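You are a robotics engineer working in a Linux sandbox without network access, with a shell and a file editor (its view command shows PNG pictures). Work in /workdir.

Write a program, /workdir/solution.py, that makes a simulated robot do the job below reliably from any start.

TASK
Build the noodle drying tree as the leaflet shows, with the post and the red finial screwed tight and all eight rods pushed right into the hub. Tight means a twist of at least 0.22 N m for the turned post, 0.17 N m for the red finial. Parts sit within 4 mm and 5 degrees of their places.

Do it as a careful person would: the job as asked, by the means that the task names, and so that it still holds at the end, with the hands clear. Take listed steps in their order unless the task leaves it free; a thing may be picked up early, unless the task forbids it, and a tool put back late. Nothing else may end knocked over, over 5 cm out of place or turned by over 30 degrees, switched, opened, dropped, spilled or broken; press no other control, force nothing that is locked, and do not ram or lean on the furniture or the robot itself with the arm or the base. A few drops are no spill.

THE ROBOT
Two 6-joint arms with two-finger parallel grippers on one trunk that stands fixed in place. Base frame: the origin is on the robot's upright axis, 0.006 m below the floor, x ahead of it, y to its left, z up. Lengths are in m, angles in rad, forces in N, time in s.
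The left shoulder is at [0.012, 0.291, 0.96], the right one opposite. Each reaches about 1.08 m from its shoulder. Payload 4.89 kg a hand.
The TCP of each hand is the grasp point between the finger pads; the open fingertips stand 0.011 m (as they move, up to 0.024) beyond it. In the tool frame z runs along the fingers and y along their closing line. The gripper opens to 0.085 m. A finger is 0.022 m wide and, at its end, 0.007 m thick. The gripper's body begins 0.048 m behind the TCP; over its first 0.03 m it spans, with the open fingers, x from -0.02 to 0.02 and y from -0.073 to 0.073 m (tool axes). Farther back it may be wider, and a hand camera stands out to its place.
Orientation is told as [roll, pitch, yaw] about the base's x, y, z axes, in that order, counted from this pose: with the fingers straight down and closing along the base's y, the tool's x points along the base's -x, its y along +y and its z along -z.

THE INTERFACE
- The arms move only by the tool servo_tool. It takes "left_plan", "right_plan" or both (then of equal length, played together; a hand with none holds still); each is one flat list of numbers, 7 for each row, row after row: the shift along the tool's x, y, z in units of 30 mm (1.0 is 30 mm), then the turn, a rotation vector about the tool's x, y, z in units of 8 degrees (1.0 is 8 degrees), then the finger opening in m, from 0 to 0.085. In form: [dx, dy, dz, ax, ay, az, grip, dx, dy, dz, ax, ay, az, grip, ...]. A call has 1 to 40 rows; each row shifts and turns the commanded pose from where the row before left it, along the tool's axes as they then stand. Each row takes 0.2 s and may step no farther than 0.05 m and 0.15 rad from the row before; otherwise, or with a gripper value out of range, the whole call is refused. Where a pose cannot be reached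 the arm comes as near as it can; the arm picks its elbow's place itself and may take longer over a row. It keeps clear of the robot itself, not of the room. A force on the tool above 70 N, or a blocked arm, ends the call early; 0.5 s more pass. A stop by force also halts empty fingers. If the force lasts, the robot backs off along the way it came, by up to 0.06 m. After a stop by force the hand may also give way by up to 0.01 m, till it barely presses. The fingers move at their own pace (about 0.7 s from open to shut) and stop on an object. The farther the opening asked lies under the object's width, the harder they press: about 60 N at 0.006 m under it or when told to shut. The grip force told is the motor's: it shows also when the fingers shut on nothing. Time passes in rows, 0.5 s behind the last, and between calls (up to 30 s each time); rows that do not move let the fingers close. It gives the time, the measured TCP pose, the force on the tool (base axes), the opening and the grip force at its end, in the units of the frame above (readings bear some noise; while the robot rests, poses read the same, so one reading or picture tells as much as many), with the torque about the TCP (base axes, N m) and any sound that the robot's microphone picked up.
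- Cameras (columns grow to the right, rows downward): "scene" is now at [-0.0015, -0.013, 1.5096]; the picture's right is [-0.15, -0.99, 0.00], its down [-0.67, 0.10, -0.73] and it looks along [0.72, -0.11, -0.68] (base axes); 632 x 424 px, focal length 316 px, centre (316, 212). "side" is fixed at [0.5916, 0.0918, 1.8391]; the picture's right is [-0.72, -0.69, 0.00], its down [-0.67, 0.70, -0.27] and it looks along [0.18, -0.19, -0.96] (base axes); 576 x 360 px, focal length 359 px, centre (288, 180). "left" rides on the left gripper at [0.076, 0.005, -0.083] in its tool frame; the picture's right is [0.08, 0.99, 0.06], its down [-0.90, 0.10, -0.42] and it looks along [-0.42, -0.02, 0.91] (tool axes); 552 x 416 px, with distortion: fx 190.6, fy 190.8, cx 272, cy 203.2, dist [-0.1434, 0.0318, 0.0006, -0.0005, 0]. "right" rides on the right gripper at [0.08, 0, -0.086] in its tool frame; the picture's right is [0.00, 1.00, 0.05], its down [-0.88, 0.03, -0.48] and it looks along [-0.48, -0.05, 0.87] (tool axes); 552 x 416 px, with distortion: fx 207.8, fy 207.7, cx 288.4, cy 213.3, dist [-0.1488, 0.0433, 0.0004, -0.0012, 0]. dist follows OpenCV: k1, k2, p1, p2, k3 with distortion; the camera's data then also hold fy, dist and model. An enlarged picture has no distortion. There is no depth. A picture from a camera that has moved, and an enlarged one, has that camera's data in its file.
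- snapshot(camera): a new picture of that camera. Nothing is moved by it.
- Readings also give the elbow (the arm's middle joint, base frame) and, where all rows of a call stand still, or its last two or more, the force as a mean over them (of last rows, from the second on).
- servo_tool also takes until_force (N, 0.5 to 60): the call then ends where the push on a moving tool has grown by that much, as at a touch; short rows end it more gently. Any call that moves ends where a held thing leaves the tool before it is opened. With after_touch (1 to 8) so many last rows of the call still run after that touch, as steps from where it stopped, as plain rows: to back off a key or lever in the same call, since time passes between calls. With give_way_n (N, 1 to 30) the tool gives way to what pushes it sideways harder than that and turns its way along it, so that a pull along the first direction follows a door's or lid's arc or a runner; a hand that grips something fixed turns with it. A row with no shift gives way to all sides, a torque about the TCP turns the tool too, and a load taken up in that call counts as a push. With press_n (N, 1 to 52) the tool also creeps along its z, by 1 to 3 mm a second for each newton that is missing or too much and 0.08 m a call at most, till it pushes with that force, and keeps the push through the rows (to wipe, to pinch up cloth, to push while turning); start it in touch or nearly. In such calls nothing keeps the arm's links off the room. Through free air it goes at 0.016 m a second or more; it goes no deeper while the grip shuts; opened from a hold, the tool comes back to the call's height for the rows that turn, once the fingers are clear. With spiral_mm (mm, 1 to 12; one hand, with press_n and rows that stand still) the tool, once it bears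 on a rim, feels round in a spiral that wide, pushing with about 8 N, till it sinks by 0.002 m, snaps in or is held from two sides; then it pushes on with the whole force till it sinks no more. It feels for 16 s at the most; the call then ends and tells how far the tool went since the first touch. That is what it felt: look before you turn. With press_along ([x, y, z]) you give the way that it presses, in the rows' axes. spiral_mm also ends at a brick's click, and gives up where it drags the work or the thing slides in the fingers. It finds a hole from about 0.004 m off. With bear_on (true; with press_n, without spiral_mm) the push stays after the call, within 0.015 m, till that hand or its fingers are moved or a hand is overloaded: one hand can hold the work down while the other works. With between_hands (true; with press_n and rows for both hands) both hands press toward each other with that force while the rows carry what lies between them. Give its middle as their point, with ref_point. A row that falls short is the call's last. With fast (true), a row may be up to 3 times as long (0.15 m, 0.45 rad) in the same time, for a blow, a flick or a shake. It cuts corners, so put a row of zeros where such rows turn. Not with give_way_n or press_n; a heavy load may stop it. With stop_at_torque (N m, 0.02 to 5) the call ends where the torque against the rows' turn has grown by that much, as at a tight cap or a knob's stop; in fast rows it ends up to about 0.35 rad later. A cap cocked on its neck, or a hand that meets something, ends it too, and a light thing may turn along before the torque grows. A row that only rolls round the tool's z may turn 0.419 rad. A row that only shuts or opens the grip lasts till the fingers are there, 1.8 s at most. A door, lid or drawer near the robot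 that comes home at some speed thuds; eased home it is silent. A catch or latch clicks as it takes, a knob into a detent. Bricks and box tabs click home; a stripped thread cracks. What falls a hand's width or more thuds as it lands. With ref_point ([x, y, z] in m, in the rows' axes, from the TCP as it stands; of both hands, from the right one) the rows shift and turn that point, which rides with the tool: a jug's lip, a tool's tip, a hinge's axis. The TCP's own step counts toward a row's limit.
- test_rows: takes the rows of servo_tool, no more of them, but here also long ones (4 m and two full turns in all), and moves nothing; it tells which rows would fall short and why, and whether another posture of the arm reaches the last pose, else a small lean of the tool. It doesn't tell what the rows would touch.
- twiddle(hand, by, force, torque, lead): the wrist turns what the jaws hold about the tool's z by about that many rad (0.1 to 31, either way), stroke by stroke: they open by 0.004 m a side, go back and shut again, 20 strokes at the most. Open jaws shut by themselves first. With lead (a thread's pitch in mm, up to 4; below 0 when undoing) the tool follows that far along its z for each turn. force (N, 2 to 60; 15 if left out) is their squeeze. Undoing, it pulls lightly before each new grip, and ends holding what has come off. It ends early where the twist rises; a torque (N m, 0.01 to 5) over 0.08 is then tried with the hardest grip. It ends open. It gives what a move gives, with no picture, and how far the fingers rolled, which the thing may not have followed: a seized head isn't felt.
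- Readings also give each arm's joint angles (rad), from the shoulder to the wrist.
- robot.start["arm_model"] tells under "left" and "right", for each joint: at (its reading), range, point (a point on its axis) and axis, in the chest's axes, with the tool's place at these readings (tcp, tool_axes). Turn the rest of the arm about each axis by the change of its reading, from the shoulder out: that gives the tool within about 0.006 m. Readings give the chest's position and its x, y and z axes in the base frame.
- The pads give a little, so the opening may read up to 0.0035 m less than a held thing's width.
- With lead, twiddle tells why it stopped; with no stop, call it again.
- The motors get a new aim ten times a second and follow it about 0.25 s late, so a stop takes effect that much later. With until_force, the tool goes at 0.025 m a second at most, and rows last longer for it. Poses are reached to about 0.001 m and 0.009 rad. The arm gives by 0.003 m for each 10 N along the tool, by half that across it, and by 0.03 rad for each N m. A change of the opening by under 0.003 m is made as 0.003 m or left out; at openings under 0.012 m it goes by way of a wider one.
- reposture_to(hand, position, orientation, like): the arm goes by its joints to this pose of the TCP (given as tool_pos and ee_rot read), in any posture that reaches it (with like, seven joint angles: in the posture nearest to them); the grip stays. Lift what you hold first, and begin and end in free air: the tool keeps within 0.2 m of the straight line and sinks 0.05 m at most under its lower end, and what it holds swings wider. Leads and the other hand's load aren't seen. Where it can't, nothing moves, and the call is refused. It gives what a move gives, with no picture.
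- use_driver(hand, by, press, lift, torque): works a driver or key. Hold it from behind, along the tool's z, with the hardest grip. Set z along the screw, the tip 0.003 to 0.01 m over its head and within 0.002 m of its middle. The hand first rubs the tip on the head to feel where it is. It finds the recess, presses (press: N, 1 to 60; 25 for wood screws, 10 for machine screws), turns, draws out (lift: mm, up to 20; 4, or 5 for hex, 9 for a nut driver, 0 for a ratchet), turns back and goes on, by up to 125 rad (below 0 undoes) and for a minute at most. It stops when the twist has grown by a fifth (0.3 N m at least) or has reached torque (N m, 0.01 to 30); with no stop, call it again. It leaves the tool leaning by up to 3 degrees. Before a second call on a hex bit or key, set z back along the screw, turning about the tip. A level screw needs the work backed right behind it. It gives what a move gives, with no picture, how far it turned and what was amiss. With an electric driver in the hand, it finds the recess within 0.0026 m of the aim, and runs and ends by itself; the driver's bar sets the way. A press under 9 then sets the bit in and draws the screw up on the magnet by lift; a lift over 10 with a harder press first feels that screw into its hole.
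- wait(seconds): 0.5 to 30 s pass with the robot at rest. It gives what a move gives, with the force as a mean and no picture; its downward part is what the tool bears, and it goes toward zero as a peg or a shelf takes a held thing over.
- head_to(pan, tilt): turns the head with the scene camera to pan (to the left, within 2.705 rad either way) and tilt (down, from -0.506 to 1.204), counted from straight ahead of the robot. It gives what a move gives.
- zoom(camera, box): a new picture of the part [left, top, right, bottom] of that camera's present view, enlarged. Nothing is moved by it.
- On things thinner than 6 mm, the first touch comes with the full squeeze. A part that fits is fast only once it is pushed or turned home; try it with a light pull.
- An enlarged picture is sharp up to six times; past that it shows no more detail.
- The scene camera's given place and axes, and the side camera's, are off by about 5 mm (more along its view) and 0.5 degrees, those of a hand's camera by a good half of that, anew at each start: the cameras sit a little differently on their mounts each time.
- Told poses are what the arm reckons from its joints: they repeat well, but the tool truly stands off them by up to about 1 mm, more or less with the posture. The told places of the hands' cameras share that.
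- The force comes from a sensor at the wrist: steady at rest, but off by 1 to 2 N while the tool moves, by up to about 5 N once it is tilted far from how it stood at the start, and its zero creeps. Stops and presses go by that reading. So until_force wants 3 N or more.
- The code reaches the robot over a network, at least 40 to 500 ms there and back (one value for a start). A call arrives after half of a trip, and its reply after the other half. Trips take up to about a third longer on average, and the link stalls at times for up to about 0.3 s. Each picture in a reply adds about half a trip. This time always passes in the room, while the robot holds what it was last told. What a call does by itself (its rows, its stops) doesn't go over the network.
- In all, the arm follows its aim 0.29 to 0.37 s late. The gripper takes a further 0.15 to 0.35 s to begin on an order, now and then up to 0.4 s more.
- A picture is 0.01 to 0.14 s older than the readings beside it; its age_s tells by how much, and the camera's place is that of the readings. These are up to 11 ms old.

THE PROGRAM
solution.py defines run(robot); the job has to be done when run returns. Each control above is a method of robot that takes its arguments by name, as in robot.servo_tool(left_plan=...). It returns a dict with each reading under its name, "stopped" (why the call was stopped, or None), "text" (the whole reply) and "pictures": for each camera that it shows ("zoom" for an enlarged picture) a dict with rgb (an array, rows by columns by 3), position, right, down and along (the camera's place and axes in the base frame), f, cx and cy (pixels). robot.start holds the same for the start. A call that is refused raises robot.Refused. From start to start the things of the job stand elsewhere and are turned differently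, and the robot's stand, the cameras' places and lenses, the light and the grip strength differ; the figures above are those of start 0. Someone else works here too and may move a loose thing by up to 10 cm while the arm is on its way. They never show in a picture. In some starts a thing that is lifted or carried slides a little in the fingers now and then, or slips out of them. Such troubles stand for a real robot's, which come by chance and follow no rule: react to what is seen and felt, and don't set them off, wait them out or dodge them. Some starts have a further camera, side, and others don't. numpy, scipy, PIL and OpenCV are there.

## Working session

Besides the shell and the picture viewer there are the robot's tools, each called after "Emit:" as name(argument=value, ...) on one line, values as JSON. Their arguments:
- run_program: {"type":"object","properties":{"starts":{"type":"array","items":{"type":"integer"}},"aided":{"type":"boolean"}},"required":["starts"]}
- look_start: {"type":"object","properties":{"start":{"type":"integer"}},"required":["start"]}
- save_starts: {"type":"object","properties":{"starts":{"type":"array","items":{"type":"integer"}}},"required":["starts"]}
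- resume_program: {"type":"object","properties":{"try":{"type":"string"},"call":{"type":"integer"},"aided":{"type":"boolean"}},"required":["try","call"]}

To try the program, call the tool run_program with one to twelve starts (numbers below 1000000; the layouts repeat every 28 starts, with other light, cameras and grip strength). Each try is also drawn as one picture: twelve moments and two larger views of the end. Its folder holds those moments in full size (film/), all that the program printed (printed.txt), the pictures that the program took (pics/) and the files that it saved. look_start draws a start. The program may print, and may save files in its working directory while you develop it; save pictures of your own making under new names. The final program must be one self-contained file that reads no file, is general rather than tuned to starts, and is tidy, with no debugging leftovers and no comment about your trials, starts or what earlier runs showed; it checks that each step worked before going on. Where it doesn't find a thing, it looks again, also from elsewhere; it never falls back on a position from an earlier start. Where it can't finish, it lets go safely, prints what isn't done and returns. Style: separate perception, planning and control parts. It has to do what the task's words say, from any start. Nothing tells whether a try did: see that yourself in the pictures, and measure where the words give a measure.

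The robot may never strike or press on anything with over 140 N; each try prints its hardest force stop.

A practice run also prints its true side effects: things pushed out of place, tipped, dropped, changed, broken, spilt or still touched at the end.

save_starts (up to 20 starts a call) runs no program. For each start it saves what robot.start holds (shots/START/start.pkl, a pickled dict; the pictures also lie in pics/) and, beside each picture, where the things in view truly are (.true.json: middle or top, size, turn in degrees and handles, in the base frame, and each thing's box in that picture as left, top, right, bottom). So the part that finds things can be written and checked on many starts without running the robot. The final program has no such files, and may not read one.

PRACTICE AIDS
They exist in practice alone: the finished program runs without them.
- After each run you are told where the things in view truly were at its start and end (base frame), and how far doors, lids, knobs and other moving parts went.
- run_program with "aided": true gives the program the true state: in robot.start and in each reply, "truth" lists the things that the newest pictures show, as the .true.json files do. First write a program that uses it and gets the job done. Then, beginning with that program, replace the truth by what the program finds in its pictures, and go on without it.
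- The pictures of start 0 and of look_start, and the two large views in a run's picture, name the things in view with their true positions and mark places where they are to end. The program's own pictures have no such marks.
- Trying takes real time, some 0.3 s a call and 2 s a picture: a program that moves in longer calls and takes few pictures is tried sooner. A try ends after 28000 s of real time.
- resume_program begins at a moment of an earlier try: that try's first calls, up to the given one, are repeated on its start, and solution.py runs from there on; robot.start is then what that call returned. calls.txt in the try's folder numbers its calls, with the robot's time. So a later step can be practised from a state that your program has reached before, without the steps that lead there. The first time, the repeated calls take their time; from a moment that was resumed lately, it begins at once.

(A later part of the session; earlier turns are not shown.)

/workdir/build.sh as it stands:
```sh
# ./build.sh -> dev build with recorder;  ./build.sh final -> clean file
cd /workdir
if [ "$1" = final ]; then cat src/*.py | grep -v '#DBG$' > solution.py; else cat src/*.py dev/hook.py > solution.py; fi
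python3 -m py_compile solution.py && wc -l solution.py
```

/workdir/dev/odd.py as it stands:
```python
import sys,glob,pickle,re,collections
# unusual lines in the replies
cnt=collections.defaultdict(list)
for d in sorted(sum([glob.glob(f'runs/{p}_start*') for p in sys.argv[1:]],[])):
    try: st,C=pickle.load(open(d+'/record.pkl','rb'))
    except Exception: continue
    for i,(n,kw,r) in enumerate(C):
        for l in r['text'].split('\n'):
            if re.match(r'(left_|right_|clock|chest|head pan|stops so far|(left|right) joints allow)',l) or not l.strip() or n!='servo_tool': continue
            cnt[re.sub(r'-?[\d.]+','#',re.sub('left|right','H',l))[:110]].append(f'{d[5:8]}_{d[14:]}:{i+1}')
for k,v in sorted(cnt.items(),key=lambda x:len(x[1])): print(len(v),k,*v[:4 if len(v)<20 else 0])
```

Emit:
resume_program(try="runs/027_start91", call=188, aided=true)

```text
start 91: the program ran to its end; ended at 486 s after 34 calls; force stops 0; side effects: none; picture: runs/029_start91/film.png
truly, at the start (base frame, m): marble foot middle [0.735, 0.192, 0.747], turned -83.0 degrees; eight-sided hub middle [0.9, -0.022, 0.754], turned 36.0 degrees; drying rod middle [0.731, 0.472, 0.756], turned 54.0 degrees; drying rod middle [0.707, 0.439, 0.756], turned 54.0 degrees; drying rod middle [0.68, 0.401, 0.756], turned 54.0 degrees; drying rod middle [0.656, 0.368, 0.756], turned 54.0 degrees; drying rod middle [0.731, -0.122, 0.756], turned -86.0 degrees; drying rod middle [0.733, -0.166, 0.756], turned 94.0 degrees; drying rod middle [0.736, -0.209, 0.756], turned 94.0 degrees; drying rod middle [0.739, -0.253, 0.756], turned -86.0 degrees; turned post middle [0.911, 0.479, 0.751], turned 110.0 degrees; red finial middle [0.745, 0.062, 0.747], turned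 67.0 degrees; rod rest middle [0.734, -0.186, 0.745], turned -86.0 degrees; rod rest middle [0.694, 0.42, 0.745], turned -126.0 degrees; chick peas tin middle [0.545, 0.606, 0.786], turned 25.0 degrees; post block middle [0.864, 0.394, 0.744], turned -22.0 degrees
truly, at the end (base frame, m): marble foot middle [0.735, 0.192, 0.747], turned -83.0 degrees; eight-sided hub middle [0.734, 0.192, 0.937], turned 75.0 degrees; drying rod middle [0.731, 0.472, 0.756], turned 54.0 degrees; drying rod middle [0.707, 0.439, 0.756], turned 54.0 degrees; drying rod middle [0.68, 0.401, 0.756], turned 54.0 degrees; drying rod middle [0.656, 0.368, 0.756], turned 54.0 degrees; drying rod middle [0.731, -0.122, 0.756], turned -86.0 degrees; drying rod middle [0.733, -0.166, 0.756], turned 94.0 degrees; drying rod middle [0.736, -0.209, 0.756], turned 94.0 degrees; drying rod middle [0.739, -0.253, 0.756], turned -86.0 degrees; turned post middle [0.735, 0.192, 0.86], turned 68.0 degrees; red finial middle [0.74, 0.044, 0.747], turned 54.0 degrees
calls 34 cpu 11 MB 249
```

```bash
cd /workdir && dev/lg 029_start91 0 50 190 | head -30
```

```text
[0] ===== putting the hub on the post 397.3
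[10] found again? hub [0.835 0.019 0.753] [-0.004 -0.    -1.   ] 0.8538
[10] take hub right cost 17.71 at [ 0.035 -0.033 -0.009] [-0.793  0.609  0.   ] tool [ 0.362  0.932 -0.002]
[12] lying hub 0.9939 [0.767 0.274 0.023]
[14] reach right [0.725 0.281 0.019] [-0.657 -0.26  -0.15 ] None
[17] closed 0.001496 55.9 [-0.4 -1.4  0. ]
[19] held hub 0.5281 [-0.5  1.5 10.5] [-0.036  0.089  0.039]
[19] mounting cost 11.63 [ 0.991 -0.128  0.034]
[21] tree [0.995 0.981] [ 1.4 -0.7  0.3]
[22] held hub 0.7784 [0.1 2.6 0.9] [-0.073  0.023 -0.014]
[25] joint [0.964 0.848 0.967 1.   ] [-2.  -0.3 -0.7] [0.102 0.088 0.103] [-0.009  0.035  0.121]
[28] push [-0.4  0.4  1.3] [-0.9 -2.9 -0.5] True
[29] push [-0.4  0.1  2.4] [-1.4 -1.5 -0.7] True
[32] route right (0 18 26 1) [14.6  0.6  0. ] 95
```

```bash
cd /workdir && ./build.sh && cat dev/chaos.py >> solution.py; cat > dev/ch.sh <<'E'
cd /workdir; for d in runs/$1_start*; do echo "== ${d#runs/}"; grep -h "found again\|TROUBLE\|OUT OF\|CRASH" $d/log.txt | grep -v "TROUBLE the held thing left" | sed 's/stopped in row.*hand): //;s/found again? //' | cut -c1-100 | uniq -f1 | head -${2:-16}; done
E
chmod +x dev/ch.sh
```

```text
2148 solution.py
```

Emit:
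run_program(starts=[92,93,94,95,97,98,99,100], aided=true)

```text
start 92: the program ran to its end; ended at 1331 s after 860 calls; force stops 0; side effects: none; picture: runs/030_start92/film.png
truly, at the start (base frame, m): marble foot middle [0.864, 0.052, 0.75], turned -84.0 degrees; eight-sided hub middle [1.045, -0.029, 0.758], turned -123.0 degrees; drying rod middle [0.82, 0.466, 0.76], turned 52.0 degrees; drying rod middle [0.792, 0.429, 0.76], turned 52.0 degrees; drying rod middle [0.763, 0.393, 0.76], turned 52.0 degrees; drying rod middle [0.737, 0.358, 0.76], turned 52.0 degrees; drying rod middle [0.936, -0.232, 0.76], turned 74.0 degrees; drying rod middle [0.923, -0.277, 0.76], turned 74.0 degrees; drying rod middle [0.911, -0.319, 0.76], turned 74.0 degrees; drying rod middle [0.897, -0.366, 0.76], turned 74.0 degrees; turned post middle [1.071, 0.248, 0.754], turned -92.0 degrees; red finial middle [0.961, -0.092, 0.75], turned 168.0 degrees; rod rest middle [0.778, 0.412, 0.748], turned -128.0 degrees; tonic water can middle [0.779, -0.523, 0.792], turned -152.0 degrees; post block middle [0.972, 0.259, 0.747], turned -80.0 degrees; rod rest middle [0.917, -0.298, 0.748], turned -106.0 degrees
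truly, at the end (base frame, m): marble foot middle [0.864, 0.052, 0.75], turned -84.0 degrees; eight-sided hub middle [0.985, -0.026, 0.778], turned -118.0 degrees; drying rod middle [0.82, 0.466, 0.76], turned 52.0 degrees; drying rod middle [0.792, 0.429, 0.76], turned 52.0 degrees; drying rod middle [0.763, 0.393, 0.76], turned 52.0 degrees; drying rod middle [0.737, 0.358, 0.76], turned 52.0 degrees; drying rod middle [0.936, -0.232, 0.76], turned 74.0 degrees; drying rod middle [0.923, -0.277, 0.76], turned 74.0 degrees; drying rod middle [0.911, -0.319, 0.76], turned 74.0 degrees; drying rod middle [0.897, -0.366, 0.76], turned 74.0 degrees; turned post middle [0.864, 0.052, 0.871], turned 41.0 degrees; red finial middle [0.961, -0.093, 0.75], turned 168.0 degrees
Stopped because the hub was not found. Not done: putting the hub on the post, screwing the finial on, pushing rod 1 in, pushing rod 2 in, pushing rod 3 in.
calls 860 cpu 277 MB 489

start 93: the program ran to its end; ended at 1167 s after 905 calls; force stops 0; side effects: tree hub on the floor; picture: runs/030_start93/film.png
truly, at the start (base frame, m): marble foot middle [0.698, 0.028, 0.763], turned -74.0 degrees; eight-sided hub middle [0.884, -0.1, 0.77], turned 15.0 degrees; drying rod middle [0.756, 0.484, 0.772], turned 84.0 degrees; drying rod middle [0.751, 0.438, 0.772], turned 84.0 degrees; drying rod middle [0.746, 0.392, 0.772], turned 84.0 degrees; drying rod middle [0.741, 0.346, 0.772], turned 84.0 degrees; drying rod middle [0.859, -0.216, 0.772], turned 63.0 degrees; drying rod middle [0.838, -0.257, 0.772], turned 63.0 degrees; drying rod middle [0.818, -0.299, 0.772], turned 63.0 degrees; drying rod middle [0.797, -0.34, 0.772], turned 63.0 degrees; turned post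 middle [0.947, 0.219, 0.767], turned -86.0 degrees; red finial middle [0.765, -0.138, 0.763], turned 95.0 degrees; rod rest middle [0.749, 0.417, 0.76], turned -96.0 degrees; rod rest middle [0.828, -0.277, 0.76], turned -117.0 degrees; post block middle [0.883, 0.259, 0.759], turned -85.0 degrees
truly, at the end (base frame, m): marble foot middle [0.698, 0.028, 0.763], turned -74.0 degrees; eight-sided hub middle [0.421, -0.603, 0.03], turned 97.0 degrees; drying rod middle [0.756, 0.484, 0.772], turned 84.0 degrees; drying rod middle [0.751, 0.438, 0.772], turned 84.0 degrees; drying rod middle [0.746, 0.392, 0.772], turned 84.0 degrees; drying rod middle [0.741, 0.346, 0.772], turned 84.0 degrees; drying rod middle [0.859, -0.216, 0.772], turned 63.0 degrees; drying rod middle [0.838, -0.257, 0.772], turned 63.0 degrees; drying rod middle [0.818, -0.299, 0.772], turned 63.0 degrees; drying rod middle [0.797, -0.34, 0.772], turned 63.0 degrees; turned post middle [0.698, 0.028, 0.883], turned -23.0 degrees; red finial middle [0.765, -0.138, 0.763], turned 95.0 degrees
Stopped because the hub was not found. Not done: putting the hub on the post, screwing the finial on, pushing rod 1 in, pushing rod 2 in, pushing rod 3 in.
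calls 905 cpu 251 MB 560

start 94: the program ran to its end; ended at 1488 s after 711 calls; force stops 0; side effects: tree knob on the floor; picture: runs/030_start94/film.png
truly, at the start (base frame, m): marble foot middle [0.738, 0.077, 0.75], turned -173.0 degrees; eight-sided hub middle [0.906, -0.092, 0.757], turned -5.0 degrees; drying rod middle [0.924, 0.387, 0.758], turned 49.0 degrees; drying rod middle [0.897, 0.357, 0.758], turned 49.0 degrees; drying rod middle [0.869, 0.325, 0.758], turned 49.0 degrees; drying rod middle [0.839, 0.291, 0.758], turned 49.0 degrees; drying rod middle [0.79, -0.23, 0.758], turned 84.0 degrees; drying rod middle [0.785, -0.275, 0.758], turned 84.0 degrees; drying rod middle [0.781, -0.315, 0.758], turned 84.0 degrees; drying rod middle [0.788, -0.341, 0.758], turned 84.0 degrees; turned post middle [0.983, 0.055, 0.754], turned 14.0 degrees; red finial middle [0.782, -0.127, 0.75], turned 8.0 degrees; rod rest middle [0.783, -0.295, 0.747], turned -96.0 degrees; plum tomatoes tin middle [0.859, -0.508, 0.789], turned -17.0 degrees
truly, at the end (base frame, m): marble foot middle [0.738, 0.077, 0.75], turned -173.0 degrees; eight-sided hub middle [0.738, 0.077, 0.936], turned 125.0 degrees; drying rod middle [0.924, 0.387, 0.758], turned 49.0 degrees; drying rod middle [0.897, 0.357, 0.758], turned 49.0 degrees; drying rod middle [0.869, 0.325, 0.758], turned 49.0 degrees; drying rod middle [0.839, 0.291, 0.758], turned 49.0 degrees; drying rod middle [0.79, -0.23, 0.758], turned 84.0 degrees; drying rod middle [0.785, -0.275, 0.758], turned 84.0 degrees; drying rod middle [0.781, -0.315, 0.758], turned 84.0 degrees; drying rod middle [0.788, -0.341, 0.758], turned 84.0 degrees; turned post middle [0.738, 0.077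, 0.861], turned -160.0 degrees; red finial middle [-0.905, 0.816, 0.014], turned 158.0 degrees
Stopped because the finial was not found. Not done: screwing the finial on, pushing rod 1 in, pushing rod 2 in, pushing rod 3 in.
calls 711 cpu 414 MB 458

start 95: the program ran to its end; ended at 1462 s after 691 calls; force stops 0; side effects: tree rod5 was dropped, not set down; picture: runs/030_start95/film.png
truly, at the start (base frame, m): marble foot middle [0.914, -0.233, 0.761], turned -115.0 degrees; eight-sided hub middle [0.945, -0.395, 0.769], turned -59.0 degrees; drying rod middle [0.922, 0.204, 0.77], turned 74.0 degrees; drying rod middle [0.91, 0.161, 0.77], turned 74.0 degrees; drying rod middle [0.898, 0.121, 0.77], turned 74.0 degrees; drying rod middle [0.885, 0.076, 0.77], turned 74.0 degrees; drying rod middle [0.77, -0.524, 0.77], turned 65.0 degrees; drying rod middle [0.752, -0.564, 0.77], turned 65.0 degrees; drying rod middle [0.733, -0.605, 0.77], turned 65.0 degrees; drying rod middle [0.715, -0.645, 0.77], turned -115.0 degrees; turned post middle [1.05, -0.081, 0.765], turned 80.0 degrees; red finial middle [0.736, -0.24, 0.761], turned -90.0 degrees; tonic water can middle [0.599, -0.432, 0.804], turned -39.0 degrees; rod rest middle [0.743, -0.583, 0.759], turned -115.0 degrees
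truly, at the end (base frame, m): marble foot middle [0.914, -0.233, 0.761], turned -115.0 degrees; eight-sided hub middle [0.915, -0.233, 0.956], turned 39.0 degrees; drying rod middle [0.924, -0.128, 0.944], turned -174.0 degrees; drying rod middle [0.918, 0.017, 0.752], turned 116.0 degrees; drying rod middle [0.849, -0.151, 0.944], turned 38.0 degrees; drying rod middle [0.81, -0.224, 0.944], turned -85.0 degrees; drying rod middle [0.742, -0.438, 0.752], turned -143.0 degrees; drying rod middle [0.809, -0.377, 0.759], turned -178.0 degrees; drying rod middle [0.911, -0.39, 0.752], turned -129.0 degrees; drying rod middle [0.822, -0.309, 0.752], turned 71.0 degrees; turned post middle [0.914, -0.233, 0.877], turned -22.0 degrees; red finial middle [0.914, -0.233, 0.993], turned 10.0 degrees; tonic water can middle [0.599, -0.432, 0.804], turned -39.0 degrees
The noodle drying tree is built.
calls 691 cpu 131 MB 416

start 97: the program ran to its end; ended at 1322 s after 864 calls; force stops 0; side effects: none; picture: runs/030_start97/film.png
truly, at the start (base frame, m): marble foot middle [0.859, 0.288, 0.762], turned 114.0 degrees; eight-sided hub middle [0.947, 0.043, 0.77], turned -151.0 degrees; drying rod middle [0.753, 0.708, 0.772], turned 68.0 degrees; drying rod middle [0.736, 0.666, 0.772], turned 68.0 degrees; drying rod middle [0.718, 0.624, 0.772], turned 68.0 degrees; drying rod middle [0.702, 0.584, 0.772], turned 68.0 degrees; drying rod middle [0.728, 0.03, 0.772], turned 93.0 degrees; drying rod middle [0.73, -0.015, 0.772], turned 93.0 degrees; drying rod middle [0.732, -0.058, 0.772], turned 93.0 degrees; drying rod middle [0.735, -0.106, 0.772], turned -87.0 degrees; turned post middle [0.886, 0.434, 0.766], turned -152.0 degrees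; red finial middle [0.819, 0.134, 0.762], turned -43.0 degrees; post block middle [0.816, 0.478, 0.759], turned -58.0 degrees; table salt box middle [0.654, 0.171, 0.807], turned 41.0 degrees; rod rest middle [0.731, -0.037, 0.76], turned -87.0 degrees; rod rest middle [0.727, 0.646, 0.76], turned -112.0 degrees
truly, at the end (base frame, m): marble foot middle [0.859, 0.288, 0.762], turned 114.0 degrees; eight-sided hub middle [0.818, 0.013, 0.775], turned 149.0 degrees; drying rod middle [0.753, 0.708, 0.772], turned 68.0 degrees; drying rod middle [0.736, 0.666, 0.772], turned 68.0 degrees; drying rod middle [0.718, 0.624, 0.772], turned 68.0 degrees; drying rod middle [0.702, 0.584, 0.772], turned 68.0 degrees; drying rod middle [0.704, 0.028, 0.772], turned 93.0 degrees; drying rod middle [0.723, -0.004, 0.772], turned 81.0 degrees; drying rod middle [0.731, -0.061, 0.772], turned 93.0 degrees; drying rod middle [0.734, -0.107, 0.772], turned -87.0 degrees; turned post middle [0.859, 0.288, 0.881], turned -16.0 degrees; red finial middle [0.932, 0.097, 0.765], turned 55.0 degrees
Stopped because the hub was not found. Not done: putting the hub on the post, screwing the finial on, pushing rod 1 in, pushing rod 2 in, pushing rod 3 in.
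calls 864 cpu 374 MB 574

start 98: the program ran to its end; ended at 1090 s after 611 calls; force stops 0; side effects: tree knob on the floor; picture: runs/030_start98/film.png
truly, at the start (base frame, m): 
truly, at the end (base frame, m): 
Stopped because the finial was not found. Not done: screwing the finial on, pushing rod 1 in, pushing rod 2 in, pushing rod 3 in.
calls 611 cpu 109 MB 409

start 99: the program ran to its end; ended at 1937 s after 835 calls; force stops 0; side effects: tree knob on the floor; tree post was dropped, not set down; tree hub was dropped, not set down; picture: runs/030_start99/film.png
truly, at the start (base frame, m): marble foot middle [0.802, 0.225, 0.751], turned -59.0 degrees; eight-sided hub middle [0.914, 0.032, 0.758], turned -160.0 degrees; drying rod middle [0.646, 0.562, 0.76], turned 97.0 degrees; drying rod middle [0.659, 0.498, 0.76], turned 97.0 degrees; drying rod middle [0.665, 0.453, 0.76], turned 97.0 degrees; drying rod middle [0.671, 0.408, 0.76], turned 97.0 degrees; drying rod middle [0.889, -0.089, 0.76], turned 82.0 degrees; drying rod middle [0.882, -0.134, 0.76], turned 82.0 degrees; drying rod middle [0.876, -0.179, 0.76], turned 82.0 degrees; drying rod middle [0.87, -0.224, 0.76], turned 82.0 degrees; turned post middle [0.968, 0.403, 0.755], turned 107.0 degrees; red finial middle [0.806, 0.028, 0.751], turned -44.0 degrees; rod rest middle [0.662, 0.477, 0.748], turned -83.0 degrees; post block middle [0.868, 0.42, 0.748], turned -75.0 degrees; plum tomatoes tin middle [0.849, 0.559, 0.789], turned -93.0 degrees
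truly, at the end (base frame, m): marble foot middle [0.802, 0.226, 0.751], turned -59.0 degrees; eight-sided hub middle [0.802, 0.226, 0.949], turned -115.0 degrees; drying rod middle [0.646, 0.562, 0.76], turned 97.0 degrees; drying rod middle [0.659, 0.498, 0.76], turned 97.0 degrees; drying rod middle [0.665, 0.453, 0.76], turned 97.0 degrees; drying rod middle [0.671, 0.408, 0.76], turned 97.0 degrees; drying rod middle [0.889, -0.089, 0.76], turned 82.0 degrees; drying rod middle [0.882, -0.134, 0.76], turned 82.0 degrees; drying rod middle [0.876, -0.179, 0.76], turned 82.0 degrees; drying rod middle [0.87, -0.224, 0.76], turned 82.0 degrees; turned post middle [0.802, 0.226, 0.869], turned 72.0 degrees; red finial middle [1.201, 0.15, 0.015], turned 14.0 degrees
Stopped because the finial was not found. Not done: screwing the finial on, pushing rod 1 in, pushing rod 2 in, pushing rod 3 in.
calls 835 cpu 459 MB 502

start 100: the program ran to its end; ended at 1333 s after 580 calls; force stops 0; side effects: tree rod1 was dropped, not set down; picture: runs/030_start100/film.png
truly, at the start (base frame, m): marble foot middle [0.774, 0.184, 0.762], turned -60.0 degrees; eight-sided hub middle [0.925, -0.012, 0.769], turned -100.0 degrees; drying rod middle [0.664, 0.636, 0.771], turned 89.0 degrees; drying rod middle [0.663, 0.591, 0.771], turned 89.0 degrees; drying rod middle [0.663, 0.545, 0.771], turned 89.0 degrees; drying rod middle [0.655, 0.5, 0.771], turned 89.0 degrees; drying rod middle [0.803, -0.135, 0.771], turned 88.0 degrees; drying rod middle [0.806, -0.161, 0.771], turned 89.0 degrees; drying rod middle [0.805, -0.207, 0.771], turned 89.0 degrees; drying rod middle [0.805, -0.253, 0.771], turned 89.0 degrees; turned post middle [0.711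, 0.339, 0.765], turned 79.0 degrees; red finial middle [0.786, -0.03, 0.762], turned -101.0 degrees; rod rest middle [0.806, -0.183, 0.759], turned -91.0 degrees; post block middle [0.763, 0.394, 0.759], turned -22.0 degrees; rod rest middle [0.663, 0.569, 0.759], turned -91.0 degrees; long life milk carton middle [0.938, 0.487, 0.831], turned 156.0 degrees
truly, at the end (base frame, m): marble foot middle [0.774, 0.184, 0.762], turned -60.0 degrees; eight-sided hub middle [0.774, 0.183, 0.962], turned -50.0 degrees; drying rod middle [0.858, 0.252, 0.95], turned -51.0 degrees; drying rod middle [0.679, 0.544, 0.771], turned 89.0 degrees; drying rod middle [0.705, 0.267, 0.95], turned -140.0 degrees; drying rod middle [0.783, 0.291, 0.949], turned 176.0 degrees; drying rod middle [0.804, -0.145, 0.771], turned 89.0 degrees; drying rod middle [0.807, -0.17, 0.771], turned 90.0 degrees; drying rod middle [0.807, -0.216, 0.771], turned 90.0 degrees; drying rod middle [0.807, -0.262, 0.771], turned 90.0 degrees; turned post middle [0.774, 0.184, 0.881], turned -53.0 degrees; red finial middle [0.774, 0.184, 1.0], turned 140.0 degrees
The noodle drying tree is built.
calls 580 cpu 83 MB 397
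```

```bash
cd /workdir && dev/ch.sh 030;  python3 dev/odd.py 030 | head -5
```

```text
== 030_start100
[51] TROUBLE the left hand did not get hold of the post
[179] hub [0.899 0.027 0.769] [-0.001 -0.001  1.   ] 0.8619
[206] hub [0.801 0.101 0.8  ] [0.    0.003 1.   ] 0.2193
[214] hub [0.801 0.101 0.8  ] [0.    0.002 1.   ] 0.2101
[222] hub [0.8   0.101 0.8  ] [-0.001  0.001  1.   ] 0.2082
[237] hub [0.815 0.103 0.8  ] [-0.    -0.001  1.   ] 0.7872
[286] finial [ 0.727 -0.107  0.766] [-0.001  1.     0.   ] 0.6584
[291] TROUBLE the fingers met something beside the finial
[342] finial [0.653 0.032 0.762] [-0.    -0.002 -1.   ] 0.8513
[559] rod [ 0.807 -0.215  0.771] [ 1.    -0.     0.003] 0.9013
== 030_start92
[214] hub [ 1.011 -0.006  0.757] [0.003 0.    1.   ] 0.7724
[241] hub [ 0.946 -0.035  0.77 ] [-0.007 -0.007 -1.   ] 0.8115
[250] TROUBLE the right hand did not get hold of the hub
[252] TROUBLE the hub is not where it was
[314] hub [ 0.851 -0.382  0.781] [ 0.962 -0.274 -0.001] 0.1353
[325] TROUBLE the hub was not found
[394] hub [ 0.851 -0.382  0.781] [ 0.962 -0.274 -0.   ] 0.1258
[401] hub [ 0.852 -0.382  0.781] [ 0.962 -0.274 -0.   ] 0.1256
[412] TROUBLE the hub was not found
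[472] hub [ 0.851 -0.382  0.781] [-0.266 -0.964  0.005] 0.1129
[484] TROUBLE the hub was not found
[545] hub [ 0.852 -0.373  0.781] [-0.339  0.941 -0.001] 0.1236
[556] TROUBLE the hub was not found
[625] hub [ 0.851 -0.384  0.781] [ 0.961 -0.276 -0.002] 0.1224
[636] TROUBLE the hub was not found
[697] hub [ 0.857 -0.375  0.781] [-0.354  0.935  0.   ] 0.1244
== 030_start93
[46] TROUBLE the post is not where it was
[56] post [0.948 0.286 0.766] [ 0.136 -0.991 -0.01 ] 0.9418
[61] TROUBLE the fingers met something beside the post
[107] post [0.891 0.188 0.777] [ 0.197 -0.957 -0.211] 0.9419
[223] hub [ 0.853 -0.091  0.769] [0.001 0.001 1.   ] 0.9785
[305] TROUBLE the hub was not found
== 030_start94
[83] post [0.924 0.038 0.759] [ 0.913 -0.398 -0.094] 0.647
[208] hub [0.873 0.004 0.759] [0.001 0.003 1.   ] 0.7755
[235] hub [ 0.809 -0.06   0.759] [-0.001  0.002  1.   ] 0.8803
[311] TROUBLE the finial was not found
== 030_start95
[198] hub [ 0.995 -0.374  0.768] [-0.002 -0.002 -1.   ] 0.9314
[227] hub [ 1.009 -0.538  0.791] [0.981 0.192 0.001] 0.9231
[277] finial [0.807 0.057 0.761] [-0.002  0.002 -1.   ] 0.959
[316] finial [ 0.747 -0.028  0.765] [-0.495 -0.869  0.001] 0.9652
[486] rod [ 0.822 -0.31   0.752] [-0.951  0.309  0.001] 0.9965
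[515] rod [ 0.912 -0.389  0.752] [-0.783  0.622  0.002] 0.9482
[544] rod [ 0.815 -0.38   0.759] [0.342 0.936 0.079] 0.8982
[573] rod [ 0.743 -0.438  0.752] [ 0.599 -0.801 -0.002] 0.9931
[602] rod [0.919 0.017 0.753] [0.902 0.432 0.   ] 0.968
[671] rod [ 0.689 -0.006  0.752] [-0.937  0.349  0.   ] 0.9693
== 030_start97
[71] post [1.008 0.272 0.768] [ 0.11  -0.994 -0.013] 0.655
[182] hub [0.887 0.071 0.771] [0.    0.002 1.   ] 0.704
[264] TROUBLE the hub was not found
== 030_start98
[70] post [0.804 0.068 0.767] [-0.991  0.135 -0.014] 0.9165
[185] hub [ 0.761 -0.203  0.77 ] [-0.001  0.     1.   ] 0.9829
[212] hub [ 0.794 -0.352  0.77 ] [0.001 0.001 1.   ] 0.791
[281] TROUBLE the finial was not found
== 030_start99
[71] post [1.003 0.356 0.757] [-0.189  0.982 -0.008] 0.895
[87] TROUBLE the right hand did not get hold of the post
[255] hub [0.836 0.085 0.759] [-0.001 -0.003  1.   ] 0.9288
[282] hub [0.827 0.08  0.759] [-0.002 -0.002  1.   ] 0.9411
[304] TROUBLE the finial has moved
[373] TROUBLE the finial was not found
1 the H tool went since the first touch: [#, #, #] 030_100:370
1 stopped in row # (H hand): it sank and bears again, or is held from two sides; the commanded pose is now the m 030_100:370
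1 heard: thud, thud, thud 030_94:264
2 heard: thud, thud 030_93:232 030_98:240
10 stopped in row # (H hand): the torque grew by the amount asked; the commanded pose is now the measured one 030_100:105 030_100:426 030_92:146 030_93:156
```

```bash
cd /workdir && ls src && wc -l src/* && cat build.sh && cat src/00_head.py src/05_parts.py
```

```text
00_head.py
05_parts.py
10_view.py
12_fit.py
14_search.py
30_kin.py
32_plan.py
40_rig.py
50_bench.py
52_skills.py
60_job.py
   144 src/00_head.py
   150 src/05_parts.py
   119 src/10_view.py
   132 src/12_fit.py
   191 src/14_search.py
    99 src/30_kin.py
   360 src/32_plan.py
   154 src/40_rig.py
   269 src/50_bench.py
   311 src/52_skills.py
   173 src/60_job.py
  2102 total
# ./build.sh -> dev build with recorder;  ./build.sh final -> clean file
cd /workdir
if [ "$1" = final ]; then cat src/*.py | grep -v '#DBG$' > solution.py; else cat src/*.py dev/hook.py > solution.py; fi
python3 -m py_compile solution.py && wc -l solution.py
"""Builds the noodle drying tree: post into foot, hub on post, finial on top, eight rods in the hub.

The file has five parts: geometry, perception (pictures to poses), planning (poses to motions),
control (motions to robot calls) and the job, which ties them together step by step.
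Poses are 4 x 4 matrices in the base frame; lengths are in m and angles in rad.
"""
import copy
import itertools
from collections import namedtuple
from contextlib import contextmanager, suppress
from functools import cached_property, lru_cache, partial

import cv2
import numpy as np
from scipy import ndimage
from scipy.sparse.csgraph import dijkstra
from scipy.spatial import cKDTree
from scipy.spatial.transform import Rotation

HANDS = ("left", "right")
OTHER = {"left": "right", "right": "left"}


class Trouble(Exception):
    """A step did not work; the message says why."""


# ======================================================================================
# Geometry
# ======================================================================================

X, Y, UP = np.eye(3)


def unit(v):
    v = np.asarray(v, float)
    return v / np.maximum(np.linalg.norm(v, axis=-1, keepdims=True), 1e-12)


def norm(v):
    return np.linalg.norm(v, axis=-1)


def heading(angle):
    """The level direction at this angle from the base's x axis."""
    return np.stack([np.cos(angle), np.sin(angle), np.zeros_like(angle, float)], -1)


def bearing(v):
    return np.arctan2(v[..., 1], v[..., 0])


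def wrap(angle, period=2 * np.pi):
    return (angle + period / 2) % period - period / 2


def frame(origin, z, x):
    """Poses with the given z axes, and x axes as near to the given ones as can be."""
    origin, z, x = np.broadcast_arrays(np.asarray(origin, float), unit(z), np.asarray(x, float))
    y = unit(np.cross(z, x))
    pose = np.zeros(origin.shape[:-1] + (4, 4))
    pose[..., :3, :] = np.stack([np.cross(y, z), y, z, origin], -1)
    pose[..., 3, 3] = 1
    return pose


def motion(shift=(0, 0, 0), turn=(0, 0, 0), about=(0, 0, 0)):
    """Rigid motions: a turn (rotation vector) about a point, then a shift."""
    shift, turn, about = np.broadcast_arrays(*(np.asarray(a, float) for a in (shift, turn, about)))
    shape = shift.shape[:-1]
    pose = np.zeros(shape + (4, 4))
    pose[..., :3, :3] = Rotation.from_rotvec(turn.reshape(-1, 3).copy()).as_matrix().reshape(shape + (3, 3))
    pose[..., :3, 3] = shift + about - np.einsum("...ij,...j->...i", pose[..., :3, :3], about)
    pose[..., 3, 3] = 1
    return pose


def inverse(pose):
    return np.linalg.inv(pose)


def apply(pose, points):
    """Points, given in the axes of one pose, in the outer frame."""
    return np.asarray(points) @ pose[:3, :3].T + pose[:3, 3]


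def place(pose):
    return pose[..., :3, 3]


def axis(pose, index=2):
    return pose[..., :3, index]


def turn_of(pose):
    return Rotation.from_matrix(pose[..., :3, :3]).as_rotvec()


def turn_between(a, b):
    """The smallest turn that takes direction a to direction b."""
    normal = np.cross(a, b)
    return unit(normal) * np.arctan2(norm(normal), np.sum(a * b, -1))[..., None]


def alike(pose, other, distance, angle):
    """Whether two poses lie within a distance and an angle of each other."""
    return norm(place(pose) - place(other)) < distance and norm(turn_of(pose @ inverse(other))) < angle


def angle_near(turn, guess):
    """The angle of a turn about an upright axis, counted so that it lies within half a turn of a guess."""
    return guess + wrap(turn_of(turn)[2] - guess)


def pivot_offset(turn, guess):
    """How far the upright axis of a turn lies from a guess; damped where the turn is too small to tell."""
    slopes = np.eye(2) - turn[:2, :2]
    return np.r_[np.linalg.solve(slopes.T @ slopes + 0.5 * np.eye(2), slopes.T @ (apply(turn, guess) - guess)[:2]), 0]


def line(start, end, step, turn_step=0.1):
    """Poses along the straight way from one pose to another, without the first."""
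    shift, turn = place(end) - place(start), turn_of(end @ inverse(start))
    count = max(1, int(np.ceil(max(norm(shift) / step, norm(turn) / turn_step))))
    share = np.arange(1, count + 1)[:, None] / count
    return motion(share * shift, share * turn, place(start)) @ start


def combinations(*ranges):
    """Every combination of the values, as one flat array for each range."""
    return [grid.ravel() for grid in np.meshgrid(*ranges, indexing="ij")]


def ramp(value, zero, one):
    """Goes from 0 to 1 as the value goes from `zero` to `one`."""
    return np.clip((value - zero) / (one - zero), 0, 1)


def moved(poses, balls):
    """Balls (x, y, z, radius), given in the axes of the poses, in the outer frame."""
    centres = balls[..., :3] @ np.swapaxes(poses[..., :3, :3], -1, -2) + place(poses)[..., None, :]
    return np.concatenate([centres, np.broadcast_to(balls[..., 3:], centres.shape[:-1] + (1,))], -1)


# ======================================================================================
# The kit
# ======================================================================================

# All figures are in mm and degrees, for a kit of size 1. Rings are (height, radius) from bottom to top.
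# Pinches are the heights where fingers can hold the part. Rests are the ways it can lie on the table
# or in its rack: (tilt of its axis, height of its middle).
Kind = namedtuple("Kind", "colour sides rings pinches rests")
KINDS = {
    "foot": Kind("white", 96, [(0, 92), (4, 95), (26, 95), (30, 91)], [], [(0, 15)]),
    "post": Kind("beech", 32,
                 [(0, 3.5), (12, 3.5), (12, 20), (21.5, 20), (30, 13.3), (38, 16.2), (45, 15), (151, 15),
                  (159, 18), (166.8, 18), (166.8, 9), (209, 9), (210.3, 7.7), (210.3, 3.5), (222, 3.5)],
                 [17, 58, 70, 82, 94, 106, 120, 136, 163, 182, 192], [(90.8, 18.8)]),
    "hub": Kind("walnut", 8, [(0, 43.9), (26, 43.9), (26, 18.8), (44, 18.8)], [35, 38.5, 41.5],
                [(0, 22), (180, 22), (90, 44), (144, 29)]),
    "finial": Kind("red", 32, [(0, 11.4), (6, 11.4), (11.1, 18.5), (17, 19), (24.6, 18.6), (28.3, 16.9), (30, 3)],
                   [17.5], [(0, 15), (50, 17.3), (90, 19), (180, 15)]),
    "rod": Kind("beech", 24, [(0, 4.1), (2.6, 6), (167.4, 6), (170, 4.1)], [85, 100, 157], [(90, 24), (90, 6)]),
    "block": Kind("oak", 4, [(0, 40), (24, 40)], [], [(0, 12), (90, 40)]),
}
THREADS = {"post": 0.22, "finial": 0.17}  # the twist that counts as tight, in N m
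FIRM_TWIST = 0.32  # the least that both are tightened to
DROOP, ROD_PIVOT = 0.033, 12.5  # by how many rad a rod tips down in its hole, and about which level of it
LEAD = 0.00125 / (2 * np.pi)  # how far a thread sinks for each rad


class Shape:
    """A turned, square or eight-sided body round the z axis, with its middle at the origin."""

    def __init__(self, name, size):
        self.name, self.size, self.kind = name, size, KINDS[name]
        self.colour = self.kind.colour
        rings = np.array(self.kind.rings) * size / 1000
        self.half = rings[-1, 0] / 2
        self.heights, self.radii = rings[:, 0] - self.half, rings[:, 1]
        self.radius = self.radii.max()
        self.extent = np.hypot(self.heights, self.radii).max()
        step = 2 * np.pi / self.kind.sides
        corners = heading((np.arange(self.kind.sides) + 0.5) * step) / np.cos(step / 2)
        self.mesh = (np.pad(self.radii, 1)[:, None, None] * corners
                     + np.pad(self.heights, 1, "edge")[:, None, None] * UP)
        onward = np.roll(self.mesh, -1, 1)
        self.normals = np.cross(onward[1:] - self.mesh[:-1], self.mesh[1:] - onward[:-1])

    def level(self, millimetres):
        """The z coordinate of a height as given in the table of kinds."""
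        return np.asarray(millimetres) * self.size / 1000 - self.half

    def radius_at(self, z):
        return np.interp(z, self.heights, self.radii, 0, 0)

    def pinches(self):
        """Frames along whose y axes the body can be pinched, and its widths there; the hub also by its plate's edge."""
        heights = self.level(self.kind.pinches)
        frames, widths = motion(heights[:, None] * UP), 2 * self.radius_at(heights)
        if self.name == "hub":
            edge = frame(self.heights[:2].mean() * UP - 0.77 * self.radius * X, Y, X)
            return np.concatenate([frames, [edge]]), np.r_[widths, np.ptp(self.heights[:2])]
        return frames, widths

    def off_axis(self, points):
        x, y = np.abs(points[..., 0]), np.abs(points[..., 1])
        if self.kind.sides > 8:
            return np.hypot(x, y)
        return np.maximum(np.maximum(x, y), (x + y) / np.sqrt(2) * (self.kind.sides == 8))

    @cached_property
    def balls(self):
        """A chain of balls that stands in for the body."""
        z = np.linspace(-1, 1, int(self.half / self.radius) + 1) * max(self.half - self.radius, 0)
        return np.c_[z[:, None] * UP, np.full_like(z, self.radius)]

    @cached_property
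    def distances(self):
        """Signed distance to the surface, by distance from the axis and height, in steps of half a mm."""
        off_axis, z = np.meshgrid(np.arange(0, 0.25, 0.0005), np.arange(-0.25, 0.25, 0.0005), indexing="ij")
        solid = off_axis < self.radius_at(z)
        return 0.0005 * (ndimage.distance_transform_edt(~solid) - ndimage.distance_transform_edt(solid) + solid - 0.5)

    def distance(self, points):
        row = np.minimum(self.off_axis(points) / 0.0005 + 0.5, 499).astype(int)
        return self.distances[row, np.clip(points[..., 2] / 0.0005 + 500.5, 0, 999).astype(int)]

    def hides(self, points, eye):
        """Which of the points lie inside the body, or behind it as seen from the eye."""
        rays = unit(points - eye)
        near = norm(np.cross(rays, eye)) < 1.2 * self.extent
        depths = np.arange(-self.extent, self.extent, 0.005)[:, None] - rays[near] @ eye
        depths = np.clip(depths, 0, norm(points[near] - eye))
        near[near] = np.any(self.distance(eye + depths[..., None] * rays[near]) < -0.0004, 0)
        return near

    def outline(self, eye, count):
        """Points on the outer contour as seen from the eye, and their outward directions."""
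        lit = (np.sum(self.normals * (eye - self.mesh[:-1]), -1) > 0).astype(int)
        sense = np.concatenate([lit[1:] - lit[:-1], lit - np.roll(lit, 1, 1)])
        starts = np.concatenate([self.mesh[1:-1], self.mesh[1:]])[sense != 0]
        spans = np.concatenate([np.roll(self.mesh, -1, 1)[1:-1], self.mesh[:-1]])[sense != 0] - starts
        points, outward = along_edges(starts, spans, np.cross(spans, unit(eye - starts)) * sense[sense != 0, None], count)
        depths = np.geomspace(0.001, 2 * self.extent, 16)
        sight = points + 0.0007 * outward + np.r_[depths, -depths][:, None, None] * unit(eye - points)
        outer = np.all(self.off_axis(sight) >= self.radius_at(sight[..., 2]), 0)
        return points[outer], outward[outer]


class Pads:
    """The straight edges of both finger pads of a fully open hand, in its tool frame."""

    colour = "black"

    @staticmethod
    def outline(eye, count):
        edges = []
        for side in (-1, 1):
            edges += [((-0.011, side * 0.0426, -0.02), 0.025 * UP, -X),
                      ((0.011, side * 0.044, -0.02), 0.025 * UP, X),
                      ((-0.007, side * 0.0426, 0.0113), 0.014 * X, UP)]
        starts, spans, outward = np.array(edges).transpose(1, 0, 2)
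        across = unit(np.cross(spans, eye - starts))
        return along_edges(starts, spans, across * np.sign(np.sum(across * outward, -1))[:, None], count)


def along_edges(starts, spans, outward, count):
    """Points spread over edges in proportion to the lengths of their outward vectors."""
    ends = np.r_[0, np.cumsum(norm(outward))]
    at = np.interp((np.arange(count) + 0.5) / count * ends[-1], ends, np.arange(len(ends)))
    edge = at.astype(int)
    return starts[edge] + (at - edge)[:, None] * spans[edge], unit(outward[edge])


class Part:
    """A shape with its pose in the frame of what carries it: a hand (by name), another part, or the base."""

    def __init__(self, shape, pose, carrier=None):
        self.shape, self.pose, self.carrier = shape, pose, carrier
        self.seat = None  # once mounted: the pose on its carrier at which it rests when fully home
        self.lost = False

    @property
    def offset(self):
        """How far a mounted part's middle is off its seat; for a rod: upward, aside and outward."""
        return place(inverse(self.seat) @ self.pose)

    def where(self, tools):
        if self.carrier is None:
            return self.pose
        return (tools[self.carrier] if self.carrier in HANDS else self.carrier.where(tools)) @ self.pose
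```

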